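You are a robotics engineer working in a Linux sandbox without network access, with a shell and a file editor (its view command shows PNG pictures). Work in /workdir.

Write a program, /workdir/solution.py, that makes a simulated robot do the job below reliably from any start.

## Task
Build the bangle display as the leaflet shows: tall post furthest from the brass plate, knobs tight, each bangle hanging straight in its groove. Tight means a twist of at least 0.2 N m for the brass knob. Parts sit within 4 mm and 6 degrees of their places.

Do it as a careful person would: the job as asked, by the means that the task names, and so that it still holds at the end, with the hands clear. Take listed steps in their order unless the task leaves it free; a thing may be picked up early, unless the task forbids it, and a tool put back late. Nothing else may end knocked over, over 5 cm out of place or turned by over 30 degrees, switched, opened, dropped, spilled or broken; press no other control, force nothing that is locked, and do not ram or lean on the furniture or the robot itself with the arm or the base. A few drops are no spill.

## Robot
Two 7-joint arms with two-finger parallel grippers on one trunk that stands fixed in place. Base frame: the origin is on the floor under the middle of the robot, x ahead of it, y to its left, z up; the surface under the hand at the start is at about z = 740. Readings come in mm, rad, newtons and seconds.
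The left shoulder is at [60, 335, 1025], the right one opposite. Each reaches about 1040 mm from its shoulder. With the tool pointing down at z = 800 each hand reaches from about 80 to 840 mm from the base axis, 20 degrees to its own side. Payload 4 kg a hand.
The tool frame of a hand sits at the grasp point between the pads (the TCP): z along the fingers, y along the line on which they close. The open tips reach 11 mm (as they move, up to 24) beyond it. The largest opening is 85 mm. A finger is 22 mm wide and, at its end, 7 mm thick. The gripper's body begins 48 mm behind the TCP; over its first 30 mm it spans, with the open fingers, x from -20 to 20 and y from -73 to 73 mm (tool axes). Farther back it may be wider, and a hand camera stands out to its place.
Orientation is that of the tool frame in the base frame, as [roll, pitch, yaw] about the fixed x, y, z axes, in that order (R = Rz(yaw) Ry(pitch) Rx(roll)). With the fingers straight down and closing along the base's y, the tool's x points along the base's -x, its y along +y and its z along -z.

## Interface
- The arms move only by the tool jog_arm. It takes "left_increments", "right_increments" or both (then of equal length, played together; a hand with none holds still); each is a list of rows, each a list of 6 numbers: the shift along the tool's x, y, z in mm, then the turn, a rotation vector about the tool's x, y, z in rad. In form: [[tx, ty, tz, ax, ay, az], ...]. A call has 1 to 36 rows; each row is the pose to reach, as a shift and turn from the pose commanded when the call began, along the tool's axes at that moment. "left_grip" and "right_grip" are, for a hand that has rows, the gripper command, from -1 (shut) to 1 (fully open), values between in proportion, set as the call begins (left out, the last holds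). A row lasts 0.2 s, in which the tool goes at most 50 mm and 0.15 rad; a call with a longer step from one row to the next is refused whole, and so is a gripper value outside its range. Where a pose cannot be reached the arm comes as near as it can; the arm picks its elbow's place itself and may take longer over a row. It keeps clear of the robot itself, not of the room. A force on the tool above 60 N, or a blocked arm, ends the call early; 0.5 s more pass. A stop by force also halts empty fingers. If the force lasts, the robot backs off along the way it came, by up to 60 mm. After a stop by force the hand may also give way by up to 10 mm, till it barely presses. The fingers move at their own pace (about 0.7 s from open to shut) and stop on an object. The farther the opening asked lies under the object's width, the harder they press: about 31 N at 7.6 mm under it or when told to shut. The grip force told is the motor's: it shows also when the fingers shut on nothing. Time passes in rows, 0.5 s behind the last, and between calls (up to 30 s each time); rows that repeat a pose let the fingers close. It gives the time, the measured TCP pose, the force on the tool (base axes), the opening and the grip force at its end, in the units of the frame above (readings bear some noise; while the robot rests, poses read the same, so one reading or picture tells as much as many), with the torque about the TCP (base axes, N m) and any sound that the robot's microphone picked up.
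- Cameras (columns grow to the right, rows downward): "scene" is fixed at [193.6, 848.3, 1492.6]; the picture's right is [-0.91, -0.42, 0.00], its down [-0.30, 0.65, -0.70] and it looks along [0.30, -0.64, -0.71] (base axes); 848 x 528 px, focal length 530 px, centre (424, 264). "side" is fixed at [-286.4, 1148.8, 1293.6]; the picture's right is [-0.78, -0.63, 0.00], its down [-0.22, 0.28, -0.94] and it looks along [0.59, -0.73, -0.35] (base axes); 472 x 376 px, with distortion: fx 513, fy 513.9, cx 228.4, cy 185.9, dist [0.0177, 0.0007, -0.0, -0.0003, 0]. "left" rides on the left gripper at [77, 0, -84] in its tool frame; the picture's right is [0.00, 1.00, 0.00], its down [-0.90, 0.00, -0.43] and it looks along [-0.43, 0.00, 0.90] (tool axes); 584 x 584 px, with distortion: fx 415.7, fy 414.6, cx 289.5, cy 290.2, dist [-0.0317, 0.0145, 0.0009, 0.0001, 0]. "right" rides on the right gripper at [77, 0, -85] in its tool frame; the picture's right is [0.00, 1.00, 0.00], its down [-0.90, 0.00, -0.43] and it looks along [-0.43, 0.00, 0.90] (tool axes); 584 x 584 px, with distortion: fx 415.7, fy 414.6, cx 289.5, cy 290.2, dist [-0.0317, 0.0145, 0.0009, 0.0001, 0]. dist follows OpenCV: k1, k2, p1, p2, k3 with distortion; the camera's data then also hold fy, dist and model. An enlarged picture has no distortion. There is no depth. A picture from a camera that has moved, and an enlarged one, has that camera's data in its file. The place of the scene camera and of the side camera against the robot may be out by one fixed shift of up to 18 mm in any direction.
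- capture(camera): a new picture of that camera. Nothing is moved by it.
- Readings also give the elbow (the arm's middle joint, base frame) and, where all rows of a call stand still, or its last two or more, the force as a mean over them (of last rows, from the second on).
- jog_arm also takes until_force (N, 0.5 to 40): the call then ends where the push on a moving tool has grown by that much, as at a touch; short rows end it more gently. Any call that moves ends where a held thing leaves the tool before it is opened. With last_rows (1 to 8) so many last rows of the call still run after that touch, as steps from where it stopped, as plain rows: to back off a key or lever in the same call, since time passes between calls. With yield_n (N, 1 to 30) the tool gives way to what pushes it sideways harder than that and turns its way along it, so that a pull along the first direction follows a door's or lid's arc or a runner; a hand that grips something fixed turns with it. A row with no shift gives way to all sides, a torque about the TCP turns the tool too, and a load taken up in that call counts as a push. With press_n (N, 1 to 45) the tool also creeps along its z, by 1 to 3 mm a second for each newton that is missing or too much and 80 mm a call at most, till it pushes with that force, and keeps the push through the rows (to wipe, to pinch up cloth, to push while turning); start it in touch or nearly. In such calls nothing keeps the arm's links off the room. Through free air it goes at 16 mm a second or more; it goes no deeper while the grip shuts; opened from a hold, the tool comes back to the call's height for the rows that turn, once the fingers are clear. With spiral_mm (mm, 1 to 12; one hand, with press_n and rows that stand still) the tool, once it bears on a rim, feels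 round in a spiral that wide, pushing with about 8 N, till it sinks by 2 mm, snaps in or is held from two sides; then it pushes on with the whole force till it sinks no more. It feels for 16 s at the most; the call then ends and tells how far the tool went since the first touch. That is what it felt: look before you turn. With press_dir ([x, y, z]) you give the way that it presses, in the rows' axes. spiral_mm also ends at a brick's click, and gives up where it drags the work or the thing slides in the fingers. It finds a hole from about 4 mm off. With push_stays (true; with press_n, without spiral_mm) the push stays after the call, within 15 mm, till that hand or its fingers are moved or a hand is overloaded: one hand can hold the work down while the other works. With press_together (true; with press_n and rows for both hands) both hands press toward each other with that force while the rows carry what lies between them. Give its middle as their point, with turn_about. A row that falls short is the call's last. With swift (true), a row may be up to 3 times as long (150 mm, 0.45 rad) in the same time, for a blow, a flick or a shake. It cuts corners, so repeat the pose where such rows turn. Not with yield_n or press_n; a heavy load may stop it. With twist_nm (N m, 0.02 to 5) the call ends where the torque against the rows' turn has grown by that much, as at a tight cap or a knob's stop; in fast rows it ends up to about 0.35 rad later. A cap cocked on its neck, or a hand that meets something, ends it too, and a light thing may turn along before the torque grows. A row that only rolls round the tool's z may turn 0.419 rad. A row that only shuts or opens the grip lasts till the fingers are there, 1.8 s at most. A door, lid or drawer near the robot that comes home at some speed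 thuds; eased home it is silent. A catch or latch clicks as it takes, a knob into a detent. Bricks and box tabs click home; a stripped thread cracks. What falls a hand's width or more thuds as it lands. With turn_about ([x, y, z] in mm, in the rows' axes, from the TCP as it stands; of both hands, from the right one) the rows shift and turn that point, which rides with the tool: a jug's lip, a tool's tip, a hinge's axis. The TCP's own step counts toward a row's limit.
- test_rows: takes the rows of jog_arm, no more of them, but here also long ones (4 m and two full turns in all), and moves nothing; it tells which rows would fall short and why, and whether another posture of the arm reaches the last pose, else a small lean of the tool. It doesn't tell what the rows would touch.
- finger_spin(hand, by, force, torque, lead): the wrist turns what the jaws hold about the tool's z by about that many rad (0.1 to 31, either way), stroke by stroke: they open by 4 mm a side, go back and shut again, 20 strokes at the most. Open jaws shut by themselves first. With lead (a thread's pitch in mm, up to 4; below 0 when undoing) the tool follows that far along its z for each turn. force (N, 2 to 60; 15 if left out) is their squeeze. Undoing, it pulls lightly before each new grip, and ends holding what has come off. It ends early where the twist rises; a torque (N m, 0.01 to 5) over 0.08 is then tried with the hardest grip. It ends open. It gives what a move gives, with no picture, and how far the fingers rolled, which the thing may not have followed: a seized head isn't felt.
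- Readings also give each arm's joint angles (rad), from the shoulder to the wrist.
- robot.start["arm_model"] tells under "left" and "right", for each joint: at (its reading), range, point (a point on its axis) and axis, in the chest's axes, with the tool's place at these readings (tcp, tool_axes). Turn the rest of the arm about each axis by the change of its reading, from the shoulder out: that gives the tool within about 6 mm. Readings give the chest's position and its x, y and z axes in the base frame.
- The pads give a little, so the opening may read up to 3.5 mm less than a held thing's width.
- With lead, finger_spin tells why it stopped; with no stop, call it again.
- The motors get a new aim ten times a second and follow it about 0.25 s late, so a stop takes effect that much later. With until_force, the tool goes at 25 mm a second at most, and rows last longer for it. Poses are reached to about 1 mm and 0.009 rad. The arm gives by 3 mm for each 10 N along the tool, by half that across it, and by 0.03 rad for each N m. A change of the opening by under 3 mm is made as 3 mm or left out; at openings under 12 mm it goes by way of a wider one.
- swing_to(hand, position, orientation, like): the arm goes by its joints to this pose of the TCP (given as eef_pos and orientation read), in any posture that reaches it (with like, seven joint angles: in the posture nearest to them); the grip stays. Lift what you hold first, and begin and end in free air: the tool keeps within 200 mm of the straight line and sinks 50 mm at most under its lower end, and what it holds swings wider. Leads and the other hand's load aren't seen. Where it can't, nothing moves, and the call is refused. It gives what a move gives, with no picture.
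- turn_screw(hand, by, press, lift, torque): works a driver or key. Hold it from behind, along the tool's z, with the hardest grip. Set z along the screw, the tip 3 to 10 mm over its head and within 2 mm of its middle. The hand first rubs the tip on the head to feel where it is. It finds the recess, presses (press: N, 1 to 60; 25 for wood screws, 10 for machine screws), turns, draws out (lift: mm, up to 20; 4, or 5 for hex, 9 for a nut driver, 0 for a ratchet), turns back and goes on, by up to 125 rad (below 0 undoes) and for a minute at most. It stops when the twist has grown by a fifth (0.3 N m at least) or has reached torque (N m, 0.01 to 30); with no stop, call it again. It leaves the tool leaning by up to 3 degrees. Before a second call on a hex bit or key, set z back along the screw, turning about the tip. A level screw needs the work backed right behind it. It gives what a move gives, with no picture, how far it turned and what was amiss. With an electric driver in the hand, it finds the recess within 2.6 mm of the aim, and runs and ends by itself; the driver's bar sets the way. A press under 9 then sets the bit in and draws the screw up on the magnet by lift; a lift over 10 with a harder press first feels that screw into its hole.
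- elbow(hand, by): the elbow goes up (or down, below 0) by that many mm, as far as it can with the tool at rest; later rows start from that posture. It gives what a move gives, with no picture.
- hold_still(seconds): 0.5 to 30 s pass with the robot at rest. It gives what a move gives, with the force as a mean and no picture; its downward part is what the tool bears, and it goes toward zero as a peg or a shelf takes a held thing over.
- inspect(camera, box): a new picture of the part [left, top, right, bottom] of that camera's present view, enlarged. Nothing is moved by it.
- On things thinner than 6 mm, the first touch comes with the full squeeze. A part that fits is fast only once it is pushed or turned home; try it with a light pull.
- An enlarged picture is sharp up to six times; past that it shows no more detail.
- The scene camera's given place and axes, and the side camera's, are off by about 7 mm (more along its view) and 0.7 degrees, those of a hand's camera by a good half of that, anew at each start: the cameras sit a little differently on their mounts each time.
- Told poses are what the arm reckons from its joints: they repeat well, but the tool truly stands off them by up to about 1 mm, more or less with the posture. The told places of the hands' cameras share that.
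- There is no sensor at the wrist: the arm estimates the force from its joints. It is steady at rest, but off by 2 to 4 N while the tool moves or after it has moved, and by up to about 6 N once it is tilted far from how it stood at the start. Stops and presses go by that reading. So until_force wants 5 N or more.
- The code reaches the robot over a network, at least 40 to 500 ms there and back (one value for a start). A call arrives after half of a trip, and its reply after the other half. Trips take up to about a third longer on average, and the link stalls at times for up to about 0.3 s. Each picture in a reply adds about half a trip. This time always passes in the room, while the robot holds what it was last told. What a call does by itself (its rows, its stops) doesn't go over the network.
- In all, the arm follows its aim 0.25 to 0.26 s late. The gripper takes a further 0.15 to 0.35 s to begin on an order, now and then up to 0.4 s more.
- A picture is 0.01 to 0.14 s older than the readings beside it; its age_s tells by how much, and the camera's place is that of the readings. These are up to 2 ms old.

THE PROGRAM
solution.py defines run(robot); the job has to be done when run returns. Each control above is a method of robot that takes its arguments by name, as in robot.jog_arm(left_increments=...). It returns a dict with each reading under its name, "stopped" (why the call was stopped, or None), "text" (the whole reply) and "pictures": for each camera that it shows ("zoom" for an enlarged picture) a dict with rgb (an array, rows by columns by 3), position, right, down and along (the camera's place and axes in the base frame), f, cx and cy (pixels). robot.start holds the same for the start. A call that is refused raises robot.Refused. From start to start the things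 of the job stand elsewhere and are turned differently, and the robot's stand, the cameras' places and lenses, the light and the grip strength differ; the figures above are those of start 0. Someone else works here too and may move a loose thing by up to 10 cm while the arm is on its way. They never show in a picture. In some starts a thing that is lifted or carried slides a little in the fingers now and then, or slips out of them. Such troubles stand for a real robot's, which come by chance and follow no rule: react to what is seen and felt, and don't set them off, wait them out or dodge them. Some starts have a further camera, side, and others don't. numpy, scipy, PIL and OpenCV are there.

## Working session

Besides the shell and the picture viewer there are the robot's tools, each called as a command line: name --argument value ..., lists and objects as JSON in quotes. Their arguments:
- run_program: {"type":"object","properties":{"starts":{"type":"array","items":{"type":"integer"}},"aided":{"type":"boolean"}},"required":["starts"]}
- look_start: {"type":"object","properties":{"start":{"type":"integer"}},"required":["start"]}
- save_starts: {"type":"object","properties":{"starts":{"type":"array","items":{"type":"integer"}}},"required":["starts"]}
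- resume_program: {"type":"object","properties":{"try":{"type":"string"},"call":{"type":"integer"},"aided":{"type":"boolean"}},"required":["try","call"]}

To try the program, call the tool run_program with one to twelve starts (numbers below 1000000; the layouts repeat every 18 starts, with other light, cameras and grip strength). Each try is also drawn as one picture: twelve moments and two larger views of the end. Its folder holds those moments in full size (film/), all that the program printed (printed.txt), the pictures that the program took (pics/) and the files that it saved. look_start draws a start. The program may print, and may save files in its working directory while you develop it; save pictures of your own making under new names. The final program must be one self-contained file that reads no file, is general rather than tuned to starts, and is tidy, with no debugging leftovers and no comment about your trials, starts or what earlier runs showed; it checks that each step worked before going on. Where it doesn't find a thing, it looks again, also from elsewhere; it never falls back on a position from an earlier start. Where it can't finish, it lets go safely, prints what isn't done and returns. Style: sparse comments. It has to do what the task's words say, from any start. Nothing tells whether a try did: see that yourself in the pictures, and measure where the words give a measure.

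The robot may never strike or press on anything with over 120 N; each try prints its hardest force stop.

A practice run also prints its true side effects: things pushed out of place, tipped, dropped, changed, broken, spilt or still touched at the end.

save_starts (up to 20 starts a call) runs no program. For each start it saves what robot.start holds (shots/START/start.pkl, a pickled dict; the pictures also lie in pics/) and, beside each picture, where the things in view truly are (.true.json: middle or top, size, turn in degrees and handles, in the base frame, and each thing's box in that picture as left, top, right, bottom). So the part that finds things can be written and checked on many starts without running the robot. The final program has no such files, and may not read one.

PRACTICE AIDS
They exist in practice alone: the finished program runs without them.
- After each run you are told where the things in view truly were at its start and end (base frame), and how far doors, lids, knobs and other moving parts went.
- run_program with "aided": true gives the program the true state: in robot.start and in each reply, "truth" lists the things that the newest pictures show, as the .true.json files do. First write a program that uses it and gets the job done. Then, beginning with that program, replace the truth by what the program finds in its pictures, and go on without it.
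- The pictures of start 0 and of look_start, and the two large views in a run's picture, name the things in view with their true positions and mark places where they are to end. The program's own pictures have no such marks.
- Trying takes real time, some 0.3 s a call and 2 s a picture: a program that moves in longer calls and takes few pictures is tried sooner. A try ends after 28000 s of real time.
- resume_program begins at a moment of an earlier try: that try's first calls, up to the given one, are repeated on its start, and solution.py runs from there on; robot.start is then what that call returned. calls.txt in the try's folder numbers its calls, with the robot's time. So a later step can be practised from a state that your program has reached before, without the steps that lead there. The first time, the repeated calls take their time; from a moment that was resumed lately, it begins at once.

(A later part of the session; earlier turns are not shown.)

```bash
cd /workdir && cat src/d_job.py
```

```text
# ---------------------------------------------------------------- the job

HIGH_Z = TABLE_Z + 280
LOW_Z = TABLE_Z + 50
GATE = BAR_END + 28
STROKE = 270.0
TRIES = 4
END_NAMES = {1: 'right', -1: 'left'}


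class Thing:
    """A part, where it is believed to be, and whether that is its place on the display."""

    def __init__(self, part, pose):
        self.part, self.pose, self.placed = part, pose, False


def viewpoint(target, distance, yaw, lean):
    """The tool's pose at which the camera looks straight at a point."""
    tool = hand_pose((0, 0, 0), yaw, lean)
    along = np.array([-np.sin(rad(CAMERA_PITCH)), 0, np.cos(rad(CAMERA_PITCH))])
    return shifted(tool, np.asarray(target) - apply(tool, CAMERA_AT + distance * along))


def carried(pose, spheres):
    return np.c_[apply(pose, spheres[:, :3]), spheres[:, 3]]


def upright(pose):
    return flat(pose[:3, 3], heading(pose[:3, 0]))


class Job:
    def __init__(self, robot):
        self.arm = Arm(robot)
        self.plinth = None
        self.things = []
        self.load = self.held = None
        self.floor = HIGH_Z
        self.posts, self.bars, self.knobs = {}, {}, {}

    # ---- getting about

    def gaps(self, tools, skip=(), opening=None, load=None):
        """At each pose, the least gap from the hand and its load to other things, and their lowest point."""
        mine = hand_balls(self.arm.opening if opening is None else opening)
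        if load is not None or self.load:
            mine = np.vstack([mine, load if load is not None else carried(self.held, self.load.part.balls)])
        others = np.vstack([carried(t.pose, t.part.balls) for t in self.things if t is not self.load and t not in skip]
                           + [(0, 0, 0, 0)])
        rows = []
        for tool in tools:
            centres = apply(tool, mine[:, :3])
            rows.append(((cdist(centres, others[:, :3]) - mine[:, 3:] - others[:, 3]).min(), (centres[:, 2] - mine[:, 3]).min()))
        return np.array(rows).T

    def route(self, goal, opening=None):
        """The shortest way to a pose that keeps clear of things: straight, or out, up, across, down and in."""
        arm = self.arm
        start, opening = arm.aim, max(arm.opening, opening or 0)
        tightest = min(4, self.gaps([start, goal], opening=opening)[0].min() - 2)
        legs = {}

        def toll(a, b):
            key = a.tobytes() + b.tobytes()
            if key not in legs:
                path = arm.line(a, b, 14, 0.1)
                gap, lowest = self.gaps(path, opening=opening)
                places = np.array([tool[:2, 3] for tool in path])
                under = (self.floor - lowest) * (cdist(places, [start[:2, 3], goal[:2, 3]]).min(1) > 20)
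                fails = gap.min() < tightest or under.max() > 5 or not arm.reaches(*path[-1::-3][a is start:])
                legs[key] = np.inf if fails else (np.maximum(25 - gap, 0) ** 2).sum() + (np.maximum(under + 15, 0) ** 2 * (under != 0)).sum()
            return legs[key]

        def outward(tool):
            away = np.zeros(3) if self.plinth is None else unit((tool[:3, 3] - self.plinth[:3, 3]) * (1, 1, 0))
            return [tool] + [shifted(tool, away * by) for by in (30, 70) if away.any()]

        low, high = sorted((start[2, 3], goal[2, 3]))
        routes = [[start, goal]]
        for z in np.r_[low, np.arange(high, HIGH_Z + 220, 20)]:
            ups, downs = ([(end, arm.within_reach(at_height(end, z))) for end in outward(tool)] for tool in (start, goal))
            routes += [[start, *up, goal] for up in ups] + [[start, *down[::-1], goal] for down in downs]
            routes += [[start, *up, *down[::-1], goal] for up in ups for down in downs]
        routes = [[(a, b) for a, b in zip(stops, stops[1:]) if abs(a - b).max() > 0.01] for stops in routes]
        best, least = None, np.inf
        for length, index in sorted((sum(apart(a, b) + 30 for a, b in route), index) for index, route in enumerate(routes)):
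            cost = length
            for a, b in routes[index]:
                if cost < least:
                    cost += toll(a, b)
            if cost < least:
                best, least = [b for _, b in routes[index]] or [goal], cost
        if best is None:
            raise Trouble('there is no clear way for the hand')
        return best

    def go(self, goal, opening=None):
        if self.arm.wound_up():
            self.unwind()
        self.arm.travel(*self.route(goal, opening), opening=opening)
        self.arm.raise_elbow()

    def unwind(self):
        arm = self.arm
        arm.move(arm.within_reach(at_height(arm.pose, max(arm.pose[2, 3], HIGH_Z + 120))))
        place = arm.shoulder + 380 * unit((arm.pose[:3, 3] - arm.shoulder) * (1, 1, 0))
        arm.unwind(at_height(hand_pose(place, heading(place - arm.shoulder) + 180), HIGH_Z + 140))

    def overlook(self, target, distance, yaw, lean):
        """A picture of a place from the pose nearest to the one asked for that is free and in reach."""
        for turn, tilt, farther in sorted(grid((0, -20, 20, -45, 45, -90, 90), range(-30, 31, 10), range(-60, 121, 30)),
                                          key=lambda c: abs(c) @ (0.5, 1, 0.3) - 0.01 * c[2]):
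            tool = viewpoint(target, distance + farther, yaw + turn, lean + tilt)
            if self.arm.reaches(tool):
                gap, lowest = self.gaps([tool], opening=85)
                if gap[0] > 25 and lowest[0] > max(self.floor, TABLE_Z + 120):
                    self.go(tool)
                    return self.arm.look()
        raise Trouble('the place cannot be looked at')

    def hand_for(self, thing, pose, held, yaw, lean=0.0, ways=(), skip=()):
        """Of the tool poses that have a part at this pose, the one nearest to a yaw and lean that has room.

        `ways` are further shifts from it, in the base frame, at which the hand has to fit as well.
        """
        part, wish = thing.part, hand_pose((0, 0, 0), yaw, lean)
        best, least = None, np.inf
        for tool in (pose @ like @ inverse(held) for like in part.likes):
            cost = np.degrees(np.linalg.norm(rotvec(wish[:3, :3].T @ tool[:3, :3])))
            tools = [tool, backed(tool, part.overlap + 6)] + [shifted(tool, by) for by in ways]
            if cost < least and angle(tool[:3, 2], -Z) < 52 and self.arm.reaches(*tools):
                column = [shifted(tools[-1], Z * up) for up in range(20, 160, 20)]
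                gaps = self.gaps(tools + column, (thing,) + tuple(skip), part.opening, np.zeros((0, 4)))[0]
                gap = gaps[:len(tools)].min()
                cost += 15 * max(10 - gap, 0) + 3 * np.clip(20 - gaps.min(), 0, 30) + 3 * max(30 - min(map(self.arm.bend, tools)), 0)
                if gap > -3 and cost < least:
                    best, least = tool, cost
        if best is None:
            raise Trouble('the hand has no room there')
        return best

    # ---- finding things

    def survey(self):
        """Finds the plinth and its plate, and learns how the camera sits on the hand."""
        arm = self.arm
        arm.travel(at_height(arm.pose, max(arm.pose[2, 3], HIGH_Z + 50)), opening=85)
        for y in (150, -50, 350):
            views = [self.overlook((480, y, TABLE_Z), 500, heading((420, y - arm.shoulder[1])) + 35, -5)]
            found = search(views, Plinth.marks, TABLE_Z + PLINTH[2], (520, y), 280, np.arange(0, 180, 4.0), cell=5)[0]
            if found.quality > 0.85:
                break
        else:
            raise Trouble('the plinth is not in sight')
        middle = found.pose[:3, 3]
        views += [self.overlook(middle, 370, yaw, lean) for yaw, lean in ((30, -10), (190, 15), (100, 0))]
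        plinth = fit_edges(views[:1], Plinth(), found.pose, (6, 6, 6, 0.1, 0.1, 3)).pose
        mount, fit = calibrate(views, at_height(upright(plinth), middle[2]))
        if fit.quality < 0.55:
            raise Trouble('the pictures of the plinth do not agree')
        arm.mount = mount
        for view in views:
            view.remount(mount)
        self.plinth = self.face_plate(views, fit.pose)
        self.find_posts(views)

    def face_plate(self, views, plinth):
        """Turns the plinth's frame so that the brass plate is at -y."""
        sides = [plinth @ turn for turn in turns(Z, (0, 180))]
        for _ in range(2):
            for side in sides:
                if max(plate_shows(view, side) for view in views) > 0.1:
                    return side
            sides.sort(key=lambda side: -side[0, 1])
            views = [self.overlook(apply(side, (0, -PLINTH[1] / 2, -15)), 380, heading(side[:3, 1]), -15) for side in sides]
        raise Trouble('the brass plate is not in sight')

    def places(self, first):
        """Where to look for a loose part: where it is expected, then round that, then all over the table."""
        table = grid((380, 600), (520, 280, 40, -200), [TABLE_Z])
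        return [np.r_[first[:2], TABLE_Z]] + sorted(table, key=lambda place: np.linalg.norm(place[:2] - first[:2]))

    def without_known(self, view, but=()):
        for thing in self.things:
            if thing not in but and (thing.placed or thing is self.load):
                view = view.without(self.arm.pose @ self.held if thing is self.load else thing.pose, thing.part.hulls)
        return view

    def find_posts(self, views):
        """Finds the posts that stand in the rack, the tall one first, since it could pass for the short one."""
        wanted = [tier for tier in TIERS[::-1] if tier not in self.posts or not self.posts[tier].placed]
        self.floor = HIGH_Z
        for place in self.places(self.plinth[:3, 3] + (-40, 240, 0)):
            views = views[-4:] + [self.overlook(place + 60 * Z, 430, yaw, 10) for yaw in (80, 150)]
            seen, found = [self.without_known(view).without(self.plinth, Plinth.hulls) for view in views], []
            for tier in wanted:
                part = Post(tier.length)
                fits = [fit_edges(seen, part, flat(guess.pose[:3, 3], yaw), (3, 3, 0.5, 0.1, 0.1, 8))
                        for guess in search(seen, part.marks, TABLE_Z + RACK_FLOOR, place, 260, count=2) for yaw in (0, 30, 60)]
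                fit = max(fits, key=lambda fit: fit.quality)
                if fit.quality > 0.6:
                    found.append(Thing(part, fit.pose))
                    seen = [view.without(fit.pose, part.hulls, 8) for view in seen]
            if len(found) == len(wanted):
                break
        else:
            raise Trouble('a post is not in sight')
        for tier, post in zip(wanted, found):
            self.things = [thing for thing in self.things if thing is not self.posts.get(tier)] + [post]
            self.posts[tier] = post
        self.floor = LOW_Z
        self.supply = np.mean([post.pose[:3, 3] for post in found], axis=0)
        for part in (Bar(), Knob()):
            self.note_loose(views[-2], part, self.supply)

    def note_loose(self, view, part, around):
        """Enters the loose parts of one kind that a picture shows."""
        view = self.without_known(view)
        guesses = search([view], part.marks, part.rests, around, 260, part.yaws, part.cell, count=5)
        found = []
        for fit in sorted((part.spot(view, g.pose) for g in guesses if g.quality > part.plain), key=lambda fit: -fit.quality):
            if fit.quality > part.sure and all(apart(fit.pose, other.pose) > 22 for other in found):
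                found.append(Thing(part, fit.pose))
        self.things = [t for t in self.things if t.placed or t is self.load or t.part.kind != part.kind] + found[:2]
        return found[:2]

    def loose(self, part):
        """A loose part of this kind; it is looked for if none is known."""
        ring = isinstance(part, Ring)
        known = [t for t in self.things if t.part.kind == part.kind and not t.placed]
        for place in self.places(self.plinth[:3, 3] + (-30, -300, 0) if ring else self.supply):
            if known:
                break
            view = self.overlook(place, 380, 180, 30) if ring else self.overlook(place, 420, 90, 10)
            for other in (Ring(colour) for tier in TIERS for colour in tier.colours if ring and colour != part.colour):
                self.note_loose(view, other, place)
            known = self.note_loose(view, part, place)
        if not known:
            raise Trouble(f'no {part.kind} is in sight')
        return min(known, key=lambda thing: apart(thing.pose, self.plinth))

    # ---- taking and letting go

    def pick(self, thing, yaw, lean=0.0):
        arm, part = self.arm, thing.part
        for _ in range(3):
            tool = self.hand_for(thing, upright(thing.pose), part.held, yaw, lean)
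            self.go(arm.within_reach(backed(tool, part.standoff)), part.opening)
            fit = part.locate(arm.look(), thing.pose)
            if fit.quality < part.sure - 0.05:
                break
            moved, thing.pose = apart(fit.pose, thing.pose), fit.pose
            if moved < 6:
                break
        if fit.quality < part.sure - 0.05 or moved >= 6:
            self.things.remove(thing)
            raise Trouble(f'the {part.kind} is not where it was')
        tool = self.hand_for(thing, upright(thing.pose), part.held, yaw, lean)
        near = backed(tool, part.overlap + 6)
        arm.travel(near)
        arm.align(near, within=0.8)
        if arm.feel(tool[:3, 3] - near[:3, 3]):
            if apart(arm.pose, tool) > part.spare:
                arm.travel(near)
                raise Trouble(f'the fingers met something at the {part.kind}')
            arm.move(backed(arm.aim, 1.5))
        arm.grip(0)
        if abs(arm.opening - part.width) > 3.5:
            arm.grip(part.opening)
            arm.travel(near)
            raise Trouble(f'the fingers missed the {part.kind}')
        arm.holding = arm.opening
        self.load, self.source = thing, arm.pose
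        self.held = shifted(part.held, apply(inverse(arm.pose), tool[:3, 3]) * (1, 0, 1))
        arm.travel(shifted(arm.aim, Z * part.lift), pace=20)

    def measure_load(self, view, doubt=1.0):
        """Sees how the part really sits in the fingers."""
        fit = self.load.part.in_hand(view, view.tool @ self.held, doubt)
        if fit.quality < 0.5:
            fit = max(fit, self.load.part.in_hand(view, view.tool @ self.held, 3 * doubt), key=lambda f: f.quality)
        if fit.quality < 0.35:
            raise Trouble(f'the {self.load.part.kind} cannot be made out in the hand')
        self.held = inverse(view.tool) @ fit.pose
        return fit.pose

    def tool_for(self, pose, like):
        """The tool's pose that has the load at this pose, turned as little as may be from `like`."""
        return max((pose @ turn @ inverse(self.held) for turn in self.load.part.likes), key=lambda t: np.trace(like.T[:3, :3] @ t[:3, :3]))

    def let_go(self, pose):
        thing = self.load
        self.arm.grip(thing.part.opening)
        self.load = None
        thing.pose, thing.placed = pose, True
        self.stand_off(thing.part)

    def stand_off(self, part):
        arm = self.arm
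        clear, off = backed(arm.aim, part.overlap + 6), backed(arm.aim, part.standoff)
        arm.travel(*([off] if arm.reaches(off) else [clear, arm.within_reach(off)]), pace=25)

    def insert(self, tool, depth, point):
        """Lowers the load from just over its seat until it is home; `point` is the place on it that has to hit."""
        arm = self.arm
        above = shifted(tool, Z * (depth + 3))
        arm.travel(above, pace=20)
        arm.align(above, point, within=0.35)
        for search_round in ({}, {'spiral_mm': 4}, {'spiral_mm': 6}):
            if search_round:
                arm.press(10, **search_round)
            if arm.pose[2, 3] > tool[2, 3] + 1.5:
                arm.feel(Z * (tool[2, 3] - 4 - arm.pose[2, 3]), force=6)
            if arm.pose[2, 3] < tool[2, 3] + 3.5:
                arm.press(8)
                return
        arm.travel(shifted(above, 10 * Z), pace=10)
        raise Trouble(f'the {self.load.part.kind} does not go home')

    # ---- the display

    def confirm(self, fit, expected, what):
        """Takes a fresh sighting of a part of the display; a poor one means that the display has been moved."""
        if fit.quality < 0.4 or apart(fit.pose, expected) > 8:
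            raise Trouble(f'the {what} is not where it was')
        return fit.pose

    def set_post(self, tier):
        arm = self.arm
        if not self.load:
            if self.posts[tier] not in self.things:
                self.find_posts([])
            self.pick(self.posts[tier], 90)
        post = self.load
        mouth = frame((0, tier.side * SOCKET_Y, 0))
        tool = self.hand_for(post, shifted(self.plinth @ mouth, -Z * SOCKET_DEPTH), self.held, 90, ways=[Z * 50])
        self.go(shifted(tool, Z * (SOCKET_DEPTH + 14) - 27 * tool[:3, 0]))
        view = arm.look()
        pose = self.measure_load(view, 1.5)
        fit = fit_edges([self.without_known(view)], Plinth(), self.plinth, (3, 3, 0.3, 0.01, 0.01, 1))
        self.plinth = self.confirm(fit, self.plinth, 'plinth')
        socket = self.plinth @ mouth
        close = arm.zoom(view, np.vstack([apply(socket, square(SOCKET_WIDTH + 6, 0)), apply(pose, block(26, 26, -2, 25))]))
        self.measure_load(close, 0.6)
        fit = fit_edges([self.without_known(close)], Socket(), socket, (1, 1, 0.05, 0.01, 0.01, 0.1))
        seat = shifted(fit.pose if fit.quality > 0.5 else socket, -Z * SOCKET_DEPTH)
        self.insert(self.tool_for(seat, tool), SOCKET_DEPTH, self.held[:3, 3])
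        self.let_go(seat)
        fit = fit_edges([arm.look()], post.part, seat, (0.5, 0.5, 3, 0.7, 0.7, 1.5))
        post.pose = self.confirm(fit, seat, 'post')

    def sight_post(self, post, view):
        fit = fit_edges([view], post.part, post.pose, (1, 1, 0.3, 0.6, 0.6, 1))
        post.pose = self.confirm(fit, post.pose, 'post')

    def set_bar(self, tier):
        arm, post = self.arm, self.posts[tier]
        if not self.load:
            self.pick(self.loose(Bar()), 180)
        bar = self.load
        on_post = frame((0, 0, tier.length + HUB[2] / 2))
        depth = TENON_LENGTH + STUD_LENGTH
        tool = self.hand_for(bar, post.pose @ on_post, self.held, 90, ways=[Z * (depth + 10)], skip=[post])
        aside = -50 * np.sign(tool[0, 1]) * tool[:3, 1] - 20 * tool[:3, 0]
        self.go(shifted(tool, Z * (depth + 10) + aside))
        view = arm.look()
        self.measure_load(view)
        self.sight_post(post, self.without_known(view, [post]))
        seat = post.pose @ on_post
        tool = self.tool_for(seat, tool)
        arm.travel(shifted(tool, Z * (depth + 8)))
        self.insert(tool, TENON_LENGTH, apply(self.held, (0, 0, 0)))
        self.let_go(seat)
        self.bars[tier] = bar
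        bar.pose = self.confirm(fit_edges([arm.look()], bar.part, seat, (1, 1, 3, 0.7, 0.7, 1.5)), seat, 'bar')

    def sight_bar(self, tier, view):
        bar = self.bars[tier]
        others = [t for t in self.things if t.placed and t.pose[2, 3] < bar.pose[2, 3] - 40]
        fit = fit_edges([self.without_known(view, [bar, self.posts[tier]] + others)], bar.part, bar.pose, (2.5, 2.5, 0.5, 0.1, 0.4, 1.5))
        bar.pose = self.confirm(fit, bar.pose, 'bar')
        return bar.pose

    def set_knob(self, tier):
        if tier not in self.knobs:
            if not self.load:
                self.pick(self.loose(Knob()), 180)
            self.start_knob(tier)
            self.spin(tier)
        self.tighten(tier)

    def start_knob(self, tier):
        """Sets the knob on its stud, where it sinks a little if the two are in line."""
        arm, knob = self.arm, self.load
        stud = (0, 0, TENON_LENGTH + STUD_LENGTH - HUB[2] / 2)
        tip = apply(self.bars[tier].pose, stud)
        tool = self.over(tip, 180 + STROKE / 2)
        self.go(arm.within_reach(shifted(tool, 16 * Z - 30 * tool[:3, 0])))
        view = arm.look()
        self.measure_load(view)
        tip = apply(upright(self.sight_bar(tier, view)), stud)

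        def sinks(x, y):
            above = shifted(tool, tip + tool[:3, :3] @ (x, y, -5) - apply(tool, self.held[:3, 3]))
            arm.travel(above, pace=20)
            arm.align(above, within=0.45)
            touched = arm.feel(-15 * Z, pace=3, force=5)
            depth = tip[2] - apply(arm.pose, self.held[:3, 3])[2]
            if not touched:
                arm.travel(above)
                raise Trouble('the knob missed the stud')
            return depth

        # A touch beside the hole tells how deep the knob sits in the fingers, which the picture leaves in doubt.
        guess = view.tool @ shifted(self.held, -Z * sinks(0, 6.5))
        self.held = inverse(view.tool) @ fit_edges([view], knob.part, guess, (2.5, 0.3, 0.1, 0.1, 0.5, 0.01)).pose
        for x, y in ((0, 0), (1.5, 0), (-1.5, 0), (0, 1.5), (0, -1.5), (3, 0), (-3, 0)):
            arm.move(shifted(arm.aim, 4 * Z))
            if sinks(x, y) > 2.5:
                break
        else:
            arm.travel(shifted(arm.aim, 15 * Z))
            raise Trouble('the knob does not take the stud')
        arm.grip(Knob.opening)
        self.load, self.knobs[tier] = None, knob
        knob.pose, knob.placed = frame(tip - 4.2 * Z), True

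    def over(self, place, roll):
        """The tool's pose round a knob at this place, with the wrist rolled that far from its stop."""
        return hand_pose(place + Z * Knob.held[2, 3], heading(place - self.arm.shoulder) + roll)

    def lose_knob(self, tier):
        self.arm.grip(Knob.opening)
        self.load = self.knobs.pop(tier)
        self.load.placed = False
        self.stand_off(Knob)
        raise Dropped('the knob has come off its stud')

    def spin(self, tier):
        """Runs the knob most of the way down its stud by long turns of the wrist."""
        arm, knob = self.arm, self.knobs[tier]
        for stroke in range(7):
            if stroke:
                arm.roll(-rad(STROKE))
            arm.align(self.over(knob.pose[:3, 3], 180 + STROKE / 2), within=0.9)
            arm.grip(0)
            if abs(arm.opening - Knob.width) > 4:
                self.lose_knob(tier)
            stopped = arm.roll(rad(STROKE), 1.5)
            arm.grip(Knob.opening)
            knob.pose = shifted(knob.pose, -Z * STROKE / 360)
            if stopped:
                break

    def tighten(self, tier):
        """Turns the knob until it twice in a row withstands more than the twist asked for."""
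        arm, knob = self.arm, self.knobs[tier]
        top = frame((0, 0, HUB[2] / 2))
        tool = self.over(apply(self.bars[tier].pose @ top, 0.5 * Z), 220)
        if apart(arm.pose, tool) > 15:
            self.go(backed(tool, 40), Knob.opening)
        tight = 0
        for _ in range(4):
            arm.travel(tool)
            arm.raise_elbow()
            arm.align(tool, within=0.9)
            reply = arm.call('finger_spin', hand='left', by=9.0, force=20, torque=0.35, lead=1.0)
            arm.aim = arm.pose
            if arm.opening < Knob.width:
                self.lose_knob(tier)
            tight = tight + 1 if 'torque' in (reply.get('stopped') or '') else 0
            if tight == 2:
                break
        self.stand_off(knob.part)
        if tight < 2:
            raise Trouble('the knob does not come tight')
        view = arm.look()
        seat = self.sight_bar(tier, view) @ top
        fit = fit_edges([view], knob.part, seat, (0.3, 0.3, 3, 0.1, 0.1, 0.01))
        knob.pose = seat
        if fit.quality < 0.4 or apart(fit.pose, seat) > 4:
            raise Trouble('the knob is not down on its bar')

    def straighten(self, tier):
        """Tightening turns the bar within its play; this turns it back in line with the plinth."""
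        arm, bar = self.arm, self.bars[tier]
        if abs(bar.pose[:3, 0] @ self.plinth[:3, 1]) < np.sin(rad(0.8)):
            return
        straight = flat(bar.pose[:3, 3], heading(self.plinth[:3, 0]))
        tool = self.hand_for(bar, straight, Bar.held, 90, ways=[45 * Z], skip=[self.posts[tier], self.knobs[tier]])
        self.go(backed(tool, 45), Bar.opening)
        arm.align(backed(tool, 45), within=0.7)
        if not arm.feel(-45 * Z):
            arm.grip(0)
            arm.grip(Bar.opening)
        self.stand_off(bar.part)
        self.sight_bar(tier, arm.look())

    def hang(self, tier, groove, end):
        arm, bar = self.arm, self.bars[tier]
        if not self.load:
            self.pick(self.loose(Ring(tier.colours[groove])), 180, 25)
        ring = self.load
        on_axis, at_gate = frame((end * GROOVES[groove], 0, 0)), frame((end * GATE, 0, 0))
        way = bar.pose[:3, 0] * end * (GATE - GROOVES[groove])
        tool = self.hand_for(ring, bar.pose @ on_axis, self.held, 180, 15, [way / 2, way, way + 60 * Z],
                             [bar, self.posts[tier], self.knobs[tier]])
        self.go(shifted(tool, way + 60 * Z))
        view = arm.look()
        self.measure_load(view)
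        self.sight_bar(tier, view)
        gate, tool = self.tool_for(bar.pose @ at_gate, tool), self.tool_for(bar.pose @ on_axis, tool)
        arm.travel(gate)
        if arm.feel(tool[:3, 3] - gate[:3, 3], force=8):
            arm.travel(gate, pace=10)
            raise Trouble('the bangle caught on the way')
        clearance = np.linalg.norm(self.held[:3, 3]) - 24 - BAR_RADIUS - 2
        low = shifted(tool, -Z * min(clearance / -tool[2, 2], RING_SAG - 2))
        arm.travel(low, pace=8)
        arm.align(low, self.held[:3, 3], within=0.8)
        seat = bar.pose @ on_axis @ frame((0, 0, -RING_SAG))
        self.let_go(seat)
        view = arm.look()
        fit = fit_ring([view], ring.part.colour, seat, (4, 2, 2, 0, 4, 4))
        ring.pose = fit.pose
        if fit.quality < 0.5 or apart(fit.pose, seat) > 3.5 or angle(fit.pose[:3, 0], seat[:3, 0]) > 5:
            print('the bangle does not hang straight')

    def steps(self):
        yield 'finding the parts', self.survey, ()
        for name, step in (('post', self.set_post), ('bar', self.set_bar), ('knob', self.set_knob)):
            for tier in TIERS:
                yield f'the {tier.name} {name}', step, (tier,)
        for tier in TIERS:
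            yield f'straightening the {tier.name} bar', self.straighten, (tier,)
        for groove in range(len(GROOVES)):
            for tier in TIERS:
                for end in (1, -1):
                    yield f'the {tier.colours[groove]} bangle at the {END_NAMES[end]}', self.hang, (tier, groove, end)

    def attempt(self, name, step, arguments):
        for _ in range(TRIES):
            try:
                step(*arguments)
                return True
            except Trouble as trouble:
                print(f'{name}: {trouble}')
                if isinstance(trouble, Dropped):
                    thing, place = self.load, apply(self.arm.pose, self.held[:3, 3])
                    self.things.remove(thing)
                    self.load = None
                    self.arm.grip(85)
                    self.arm.travel(self.arm.within_reach(at_height(self.arm.pose, HIGH_Z + 50)))
                    views = [self.overlook(np.r_[place[:2], TABLE_Z], 380, yaw, 20) for yaw in (90, 180)]
                    if not isinstance(thing.part, Post):
                        self.note_loose(views[-1], thing.part, place)
        return False

    def build(self):
        self.arm.park_other()
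        steps = list(self.steps())
        while steps and self.attempt(*steps[0]):
            steps.pop(0)
        self.arm.travel(self.arm.within_reach(at_height(self.arm.pose, max(self.arm.pose[2, 3], HIGH_Z + 50))))
        print('Not done: ' + ', '.join(step[0] for step in steps) if steps else 'The display is built.')


def run(robot):
    Job(robot).build()
```

```bash
cd /workdir && sed -n 225,262p src/b_see.py; cat dev/h.py; cat dev/build.py dev/debug.py dev/e_drop.py; ls runs dev
```

```text
                      ('brass', grid([0], [0], (self.top - 5, self.top - 1)), 0.35)]

    def outline(self, view, pose):
        body = block(POST_WIDTH, POST_WIDTH, SOCKET_DEPTH - 0.5, self.length)
        return np.vstack([silhouette(view, pose, [body, self.hulls[1]], [4, 1.5]), silhouette(view, pose, [self.stud], [1.5])])

    def locate(self, view, guess):
        return fit_edges([view], self, guess, (4, 4, 1, 0.2, 0.2, 1.5))

    def in_hand(self, view, guess, doubt=1.0):
        grip = apply(inverse(guess), view.tool[:3, 3])
        return fit_edges([view], FreePost(self), guess, doubt * np.array([3, 0.4, 3, 0.3, 2, 0.7]), pivot=grip)


class FreePost:
    """A post with its foot in sight."""

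    def __init__(self, post):
        self.post = post

    def outline(self, view, pose):
        rows = silhouette(view, pose, self.post.hulls[:1], [1.2])
        rows = rows[((rows[:, 2] < 1) | (np.arange(len(rows)) % 3 == 0)) & (rows[:, 2] < self.post.length - 3)]
        return np.vstack([rows, silhouette(view, pose, [self.post.stud], [1])])


class Bar:
    """Its frame is in the middle of the hub, x along the bar and z along the hole."""
    likes = turns(Z, (0, 180))
    width, opening, overlap, spare, standoff, lift = HUB[1], 52.0, 30.0, 15.0, 110.0, 60.0
    kind, rests, yaws, cell, plain, sure = 'bar', TABLE_Z + TRAY_TOP + BAR_RADIUS, np.arange(0, 180, 4.0), 4.0, 1.4, 0.45
    held = frame((0, 0, 12.5), DOWN)
    profile = np.array([(HUB[0] / 2, BAR_RADIUS)]
                       + [step for g in GROOVES for step in ((g - 9, BAR_RADIUS), (g, GROOVE_RADIUS), (g + 9, BAR_RADIUS))]
                       + [(BAR_END - 3, BAR_RADIUS), (BAR_END, BAR_RADIUS - 3)])
    hub = block(*HUB[:2], -HUB[2] / 2, HUB[2] / 2)
    hulls = [hub] + [np.vstack([circle(BAR_RADIUS, x, 16) for x in ends])[:, ::-1]
                     for ends in ((HUB[0] / 2, BAR_END), (-HUB[0] / 2, -BAR_END))]
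import glob, json, numpy as np, cv2, time
from PIL import Image
for _f in sorted(glob.glob('/workdir/src/[ab]_*.py')): exec(compile(open(_f).read(), _f, 'exec'))
np.set_printoptions(precision=2, suppress=True, linewidth=190)
def loadpic(f):
    f = f[:-4] if f.endswith('.png') else f
    d = json.load(open(f + '.json')); d['rgb'] = np.array(Image.open(f + '.png').convert('RGB')); return d
def toolof(pic):
    u,_,vt=np.linalg.svd(np.c_[pic['right'],pic['down'],pic['along']]); C=u@vt
    a=rad(25.4); Ct=np.c_[[0,1,0],[-np.cos(a),0,-np.sin(a)],[-np.sin(a),0,np.cos(a)]]
    R=C@Ct.T
    return frame(np.array(pic['position'])-R@np.array([77,0,-84.3]),R)
def lv(f, opening=85, mount=np.zeros(6)):
    p=loadpic(f); v=View(p,toolof(p),opening,mount); v.name=f; return v
def truth(s):
    T={}
    for f in glob.glob(f'/workdir/shots/{s}/pics/*.true.json'):
        for t in json.load(open(f))['things']: T[(t['name'],tuple(t['centre']))]=t
    return lambda n:[t for t in T.values() if n in t['name']]
def draw(v, items, k=2, mask=True):
    im=v.rgb.copy()
    if mask: im[v.mask==0]=im[v.mask==0]*.7+[40,0,40]
    im=cv2.resize(im.clip(0,255).astype(np.uint8),None,fx=k,fy=k,interpolation=cv2.INTER_CUBIC)
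    for part,pose in items:
        if isinstance(part,Ring):
            for u in v.project(apply(pose,Ring.line)): cv2.circle(im,tuple(((u+.5)*k).astype(int).tolist()),1,(255,255,255),-1)
            continue
        m=matches(v,part,pose,4)
        for u,o,s in zip(v.project(apply(pose,m[0])),m[3],m[4]):
            cv2.circle(im,tuple(((u+.5)*k).astype(int).tolist()),1,(0,255,255) if abs(o)<1.6 and s>FAINT else (255,0,255),-1)
    return im
def sheet(ims, cols, w, out='/tmp/m1.png'):
    ims=[cv2.resize(i if i.ndim==3 else np.dstack([i]*3),(w,int(w*i.shape[0]/i.shape[1])),interpolation=cv2.INTER_AREA) for i in ims]
    h=max(i.shape[0] for i in ims); M=np.zeros((h*((len(ims)+cols-1)//cols),w*cols,3),np.uint8)
    for k,i in enumerate(ims): M[k//cols*h:k//cols*h+i.shape[0],k%cols*w:k%cols*w+w]=i
    Image.fromarray(M).save(out)
def desc(T): return f'({T[0,3]:6.1f} {T[1,3]:6.1f} {T[2,3]:6.1f}) yaw {heading(T[:3,0]):6.1f} tilt {angle(T[:3,2],Z):4.1f}'
S=(1,3,4,5,6,7,8,11,13,14)
def survey(s,m=np.zeros(6)):
    F=sorted(glob.glob(f'/workdir/runs/009_start{s}/pics/*_left.png'))[1:]
    return [lv(f,85 if i<6 else 40,m) for i,f in enumerate(F)]
import pickle
def replay(run):
    D=pickle.load(open(f'/workdir/runs/{run}/views.pkl','rb')); F=[f for f in sorted(glob.glob(f'/workdir/runs/{run}/pics/*.png'),key=lambda f:int(f.split('/')[-1].split('_')[0])) if '/000_' not in f]
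    assert len(F)>=len(D),(len(F),len(D))
    files=dict(zip(sorted(D),F))
    def get(n,mount=None):
        d=D[n]; v=View(loadpic(files[n]),d['tool'],d['opening'],d['mount'] if mount is None else mount); v.d=d; v.name=files[n]; return v
    get.D=D; get.files=files; get.mount=D[max(D)]['mount']; return get
def show(*pairs,cols=3,w=520,crop=None):
    ims=[]
    for run,n in pairs:
        im=np.array(Image.open(replay(run).files[n]).convert('RGB'))
        if crop: im=im[crop[1]:crop[3],crop[0]:crop[2]].copy()
        cv2.putText(im,f'{run[4:]} #{n}',(4,18),0,.6,(255,0,255),2); ims.append(im)
    sheet(ims,cols,w)
import glob, sys
parts = [open(f).read().rstrip('\n') for f in sorted(glob.glob('/workdir/src/*.py'))]
text = '\n\n\n'.join(parts) + '\n'
if 'final' not in sys.argv:
    text += open('/workdir/dev/debug.py').read()
    for extra in sys.argv[1:]: text += open(extra).read()
compile(text, 'solution.py', 'exec')
open('/workdir/solution.py', 'w').write(text)
print(len(text.splitlines()), 'lines')


# ================= development logging
import time as _time, traceback as _tb, pickle as _pk
_log = open('log.txt', 'w')
np.set_printoptions(precision=1, suppress=True, linewidth=200)
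_state = {'n': 0, 'clock': 0.0}
def _say(*a):
    _log.write(' '.join(str(x) for x in a) + '\n'); _log.flush()
def _desc(T): return f'({T[0,3]:.1f} {T[1,3]:.1f} {T[2,3]:.1f}) yaw {heading(T[:3,0]):.1f} tilt {angle(T[:3,2],Z):.1f}'
_call = Arm.call
def _logged(self, control, **a):
    try:
        return _call(self, control, **a)
    finally:
        s = self.state; _state['n'] += 1
        b = {k: (len(v) if k.endswith('increments') else (round(v, 2) if isinstance(v, float) else v)) for k, v in a.items() if k not in ('hand', 'camera')}
        ex = {k: v for k, v in s.items() if k.startswith(('fingers', 'strokes', 'the left tool'))} if control == 'finger_spin' or 'spiral_mm' in a else ''
        r, y, l = self.split(self.pose)
        _say(f"#{_state['n']} {s['clock']:.1f} {control}", ' '.join(f'{k.replace("left_","")[:6]}={v}' for k, v in b.items()),
             *(() if control in ('capture', 'inspect') else ('->', np.array(s['left_eef_pos']), f'yaw {y % 360:.0f} lean {np.degrees(np.linalg.norm(l)):.0f}', 'off', self.pose[:3, 3] - self.aim[:3, 3], 'F', np.array(s['left_contact_force']), 'o', s['left_opening'], 'elb', int(s['left_elbow'][2]), 'q', ','.join(f'{q:.1f}' for q in s['left_joint angles']),
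             (s.get('stopped') or '')[:90], ex, [l for l in s.get('text', '').split('\n') if 'sound' in l or 'heard' in l or 'microphone' in l] or '')))
        if control in ('capture', 'inspect'):
            _views[_state['n']] = dict(tool=self.pose, opening=self.opening, mount=self.mount, held=_job[0].held if _job[0].load else None, plinth=_job[0].plinth,
                                       things=[(t.part.kind, getattr(t.part, 'length', 0), t.pose, t.placed, t is _job[0].load) for t in _job[0].things])
            _pk.dump(_views, open('views.pkl', 'wb'))
            T = s.get('truth')
            if T:
                T = T if isinstance(T, list) else T['things']
                for t in T:
                    k = (t['name'], tuple(t['centre']), t.get('yaw'), t.get('tilt'))
                    if k not in _truth: _truth.add(k); _say('      TRUTH', *k)
Arm.call = _logged
_views, _job, _truth = {}, [None], set()
def _wrap(name, show):
    f = globals()[name]
    def g(*a, **k):
        t = _time.process_time(); r = f(*a, **k); _say('   ', name, show(r, *a), f'{_time.process_time()-t:.1f}s'); return r
    globals()[name] = g
def _fit(r, v, part, guess, *a):
    d = inverse(guess) @ r.pose
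    return f'{part if isinstance(part, str) else type(part).__name__} q {r.quality:.2f} {_desc(r.pose)} d {d[:3, 3]} {np.degrees(rotvec(d[:3, :3]))}'
_wrap('fit_edges', _fit); _wrap('fit_ring', _fit)
_wrap('search', lambda r, v, m, *a: m[0][0] + ' ' + ' '.join(f'{x.quality:.2f}@{x.pose[0,3]:.0f},{x.pose[1,3]:.0f}' for x in r))
_wrap('calibrate', lambda r, *a: f'{r[0]} q {r[1].quality:.2f} {_desc(r[1].pose)}')
_wrap('plate_shows', lambda r, *a: f'{r:.2f}')
_attempt = Job.attempt
def _att(self, name, step, arguments):
    _say('=====', name)
    return _attempt(self, name, step, arguments)
Job.attempt = _att
_measure = Job.measure_load
def _meas(self, *a):
    r = _measure(self, *a); d = inverse(self.load.part.held) @ self.held
    _say('    HELD', self.held[:3, 3], np.degrees(rotvec(d[:3, :3]))); return r
Job.measure_load = _meas
_print = print
def print(*a):
    _say('!!!!!', *a); _print(f"#{_state['n']}", *[str(x)[:150] for x in a])
def run(robot):
    _job[0] = Job(robot)
    try:
        _job[0].build()
    except Exception:
        _say(_tb.format_exc()); _print(_tb.format_exc()[-500:])


def run(robot):
    J = _job[0] = Job(robot); arm = J.arm
    try:
        arm.park_other(); J.survey()
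        rng = np.random.default_rng(int(J.plinth[0, 3] * 100))
        def drop(thing, yaw, lean, target, z, tilt):
            J.pick(thing, yaw, lean)
            here = arm.pose[:3, 3]; place = here + rng.uniform(0.3, 1.0) * (target - here); place[2] = z
            tool = hand_pose(place, yaw, tilt)
            J.go(tool); arm.holding = None
            arm.move(shifted(tool, 60 * unit((target - here) * (1, 1, 0))), opening=85, pace=25)
            J.load = None; J.things.remove(thing)
            _say('DROPPED', thing.part.kind, place)
            arm.travel(arm.within_reach(at_height(arm.pose, HIGH_Z + 50)))
            place[2] = TABLE_Z
            views = [J.overlook(place, 380, y, 20) for y in (90, 180)]
            if thing.part.kind == 'knob':
                fits = [f for z in (743, 770) for f in search(views, Knob.marks, z, place, 220, (0,), 2, 3)]
                fits = [f for f in fits if all(apart(f.pose, t.pose) > 25 for t in J.things if t.part.kind == 'knob')]
                best = max(fits, key=lambda f: f.quality); _say('KNOB AT', best.pose[:3, 3], best.quality)
                J.floor = LOW_Z
                for y in (180, 90):
                    J.overlook(best.pose[:3, 3] + 10 * Z, 230, y, 0)
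        mid = J.plinth[:3, 3]
        for k in range(2):
            for job in (lambda: drop(J.loose(Knob()), 180, 0, mid, rng.uniform(830, 950), rng.uniform(0, 45) * k),):
                try: job()
                except Trouble as t: print(t)
        for tier in TIERS:
            try: drop(J.posts[tier], 90, 0, mid, tier.length + 26 + rng.uniform(800, 830), 0)
            except Trouble as t: print(t)
        for colour, reach in (('green', 0.15), ('red', 1), ('yellow', 0.6)):
            try:
                t = J.loose(Ring(colour)); drop(t, 180, 25, t.pose[:3, 3] + reach * (mid - t.pose[:3, 3]), rng.uniform(920, 1000), 20)
            except Trouble as t: print(t)
    except Exception:
        _say(_tb.format_exc()); _print(_tb.format_exc()[-500:])
dev:
build.py
cal0.py
debug.py
e_drop.py
fix0.npy
h.py
kin.py
lg.py
m0.npy
meas.py
mock.py
mont.py
mounts.pkl
pr.py
st1.py
st2.py
sum.py
t1.py
t10.py
t11.py
t12.py
t13.py
t14.py
t2.py
t3.py
t4.py
t5.py
t6.py
t7.py
t8.py
t9.py
v0.py
x0.py
x1.py
x2.py

runs:
002_start5
003_start0
004_start0
005_start0
006_start0
007_start0
008_start0
009_start1
009_start11
009_start13
009_start14
009_start3
009_start4
009_start5
009_start6
009_start7
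009_start8
010_start0
010_start11
010_start6
011_start10
011_start12
011_start15
011_start16
011_start17
011_start2
011_start6
011_start9
012_start18
012_start19
012_start20
012_start21
012_start22
012_start23
012_start25
012_start26
012_start27
012_start29
012_start31
012_start32
013_start36
013_start37
013_start39
013_start43
013_start46
```

```bash
cd /workdir && cat dev/lg.py dev/sum.py dev/mock.py; nproc; free -g
```

```text
import sys,re
# lg.py run from to : compact log
run,a,b=sys.argv[1],int(sys.argv[2]),int(sys.argv[3]); n=0
for l in open(f'/workdir/runs/{run}/log.txt'):
    if l.startswith('#'): n=int(l[1:].split()[0])
    if a<=n<=b and ('TRUTH' not in l or '-t' in sys.argv) and ('jog_arm' not in l or '-j' not in sys.argv) and not l.rstrip().endswith('capture'):
        l=l.replace('jog_arm increm=','j').replace('fit_edges ','').replace(': the force on the tool changed by as much as was asked; the c','').replace('(left hand)','').replace('stopped in row','STOP')
        l=re.sub(r' +',' ',l).replace('[ ','[').replace(' ]',']'); l=re.sub(r' \d\.\ds$','',l.rstrip())
        if '-e' not in sys.argv: l=re.sub(r' elb \d+ q7? \S+','',l)
        print(l[:210])
import sys,re,glob,numpy as np
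for f in sorted(glob.glob(f'/workdir/runs/{sys.argv[1]}_start*/log.txt')):
    L=open(f).read().split('\n'); print('##',f.split('/')[-2]); step=''; n=0; out=[]
    for l in L:
        if l.startswith('#'): n=int(l[1:].split()[0])
        if l.startswith('====='): step=l[6:].replace('the ','').replace(' bangle at','')
        if 'HELD' in l:
            v=[float(x) for x in re.findall(r'-?\d+\.\d*',l)]
            nom={'post':(0,0,136 if 'short' in step else 226),'bar':(0,0,12.5),'knob':(0,0,26)}.get(step.split()[-1],(0,0,53))
            d=np.array(v[:3])-nom
            if abs(d).max()>2.2 or abs(np.array(v[3:])).max()>1.5: out.append(f'#{n} {step} HELD {d.round(1)} {v[3:]}')
        m=re.search(r'fit_(edges|ring) (\w+) q (\S+) .* d (\[.*?\])',l)
        if m and 'finding' not in step:
            d=np.array([float(x) for x in re.findall(r'-?\d+\.\d*',m[4])])
            if (float(m[3])<.55 and m[2]!='Ring' or np.linalg.norm(d)>5) and not srch: out.append(f'#{n} {step} {m[2]} q{m[3]} d{d}')
        srch = 'search' in l or (srch and not l.startswith('#')) if 'srch' in dir() else False
        if 'heard' in l or 'spiral' in l or '!!!!' in l: out.append(f'#{n} {step} '+re.sub(r'.*(heard.*|spiral\S*)',r'\1',l)[:90])
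    print('\n'.join('  '+o for o in out))
import glob, sys, pickle, json, time, numpy as np
for _f in sorted(glob.glob('/workdir/src/*.py')): exec(compile(open(_f).read(), _f, 'exec'))
np.set_printoptions(precision=1, suppress=True, linewidth=190)
def truth(s):
    T={}
    for f in glob.glob(f'/workdir/shots/{s}/pics/*.true.json'):
        for t in json.load(open(f))['things']: T[(t['name'],tuple(t['centre']))]=t
    return lambda n:[t for t in T.values() if n in t['name']]
class R:
    class Refused(Exception): pass
    def __init__(s,n):
        s.start=pickle.load(open(f'../shots/{n}/start.pkl','rb')); s.T=frame(s.start['left_eef_pos'],Rotation.from_euler('xyz',s.start['left_orientation']).as_matrix()); s.o=85; s.t=0; s.path=[]
    def rep(s,**k): return dict(dict(left_eef_pos=s.T[:3,3].tolist(),left_orientation=Rotation.from_matrix(s.T[:3,:3]).as_euler('xyz').tolist(),left_opening=s.o,left_elbow=[0,0,2000],**{'left_joint angles':[0]*7},stopped=None,clock=s.t,left_contact_force=[0,0,0]),**k)
    def jog_arm(s,left_increments,left_grip=None,**k):
        last=np.zeros(6); assert len(left_increments)<=36
        for r in np.array(left_increments):
            roll=abs(r[:2]).max()<1e-6 and abs(r[3:5]).max()<1e-6
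            assert np.linalg.norm(r[:3]-last[:3])<50.01 and np.linalg.norm(rotvec(rot(last[3:]).T@rot(r[3:])))<(.419 if roll else .1501),(r,last)
            s.t+=max(.2,np.linalg.norm(r[:3]-last[:3])/25*('until_force' in k)); last=r; s.path.append(s.T@frame(r[:3],rot(r[3:])))
        s.T=s.path[-1]; s.t+=.9
        if left_grip is not None:
            s.o=42.5*(left_grip+1)
            if s.o<1: s.o=min(J.things,key=lambda t:apart(t.pose,s.T@t.part.held)).part.width
        if 'until_force' in k and J.load and J.load.part.kind=='knob' and last[2]>14: s.k=getattr(s,'k',0)+1; s.T=shifted(s.T,(10 if s.k%2 else 6)*Z); return s.rep(stopped='force')
        return s.rep()
    def swing_to(s,**k): return s.rep()
    def finger_spin(s,**k): s.t+=40; s.o=38; return s.rep(stopped='torque')
class V:
    def __init__(s,t): s.tool=t
    def without(s,*a): return s
    def remount(s,m): pass
def _look(self):
    if '-v' in sys.argv: print('    look',self.pose[:3,3],np.array(self.split(self.pose)[1]%360).round(),np.degrees(self.split(self.pose)[2]),'bend',round(self.bend(self.pose)),J.load and J.load.part.kind)
    return V(self.pose)
Arm.look=_look; Arm.zoom=lambda s,v,p:v
def fit_edges(v,p,g,*a,**k): return Fit(g,1.)
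fit_ring=fit_edges
def calibrate(v,p): return np.zeros(6),Fit(p,1.)
def plate_shows(v,p): return float(p[0,1]>0)
def search(views,marks,z,around,reach,yaws=(0,),cell=3,count=4):
    if marks is Plinth.marks: n='plinth'
    elif marks is Bar.marks: n='bar'
    elif marks is Knob.marks: n='knob'
    elif marks[0][0]=='wood': n='tall' if marks[0][1][:,2].max()>200 else 'short'
    else: n=marks[0][0]
    L=G(n)
    if n=='knob' and len(L)<2: L=[dict(centre=np.array(G('tall')[0]['centre'])*a+np.array(G('short')[0]['centre'])*(1-a),yaw=0) for a in (.35,.65)]
    if len(L)<2 and n not in('plinth','tall','short'):
        A=np.array([t['centre'][:2] for t in G('bangle')]); 
        if not hasattr(G,'spare'):
            c=A.mean(0); u=np.linalg.svd(A-c)[2]; 
            y=rad(G('bangle')[0]['yaw']); e=np.array([np.cos(y),np.sin(y)]); 
            if abs(e[1])<.7: e=np.array([-e[1],e[0]])
            f=np.array([-e[1],e[0]]); a=(A-c)@e; b=(A-c)@f
            C=np.array([c+e*(a.min()+32*i)+f*bb for i in range(6) for bb in (b.min(),b.max())])
            G.spare=[p for p in C if np.linalg.norm(A-p,axis=1).min()>15]; G.got={}
        if n not in G.got: G.got[n]=[dict(centre=G.spare.pop(),yaw=G('bangle')[0]['yaw']) for _ in range(2-len(L)) if G.spare]
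        L=L+G.got[n]
    return [Fit(flat((*t['centre'][:2],z),t['yaw']),3.) for t in L]
_r=Job.route
def _route(self,goal,*a):
    try: return _r(self,goal,*a)
    except Trouble:
        print('   from',self.arm.aim[:3,3],np.array(self.arm.split(self.arm.aim)[:2]),'to',goal[:3,3],np.array(self.arm.split(goal)[:2]),self.arm.reaches(goal),self.gaps([self.arm.aim,goal]).ravel()); raise
Job.route=_route; TRIES=1
for n in [int(a) for a in sys.argv[1:] if a.isdigit()] or range(18):
    G=truth(n); r=R(n); J=Job(r); t=time.time(); print(n,end=' '); J.build()
    P=np.array([p[:3,3] for p in r.path]); print(f'   robot {r.t:.0f}s cpu {time.time()-t:.0f}s',P.min(0),P.max(0))
2
               total        used        free      shared  buff/cache   available
Mem:               3           0           3           0           0           3
Swap:              0           0           0
```

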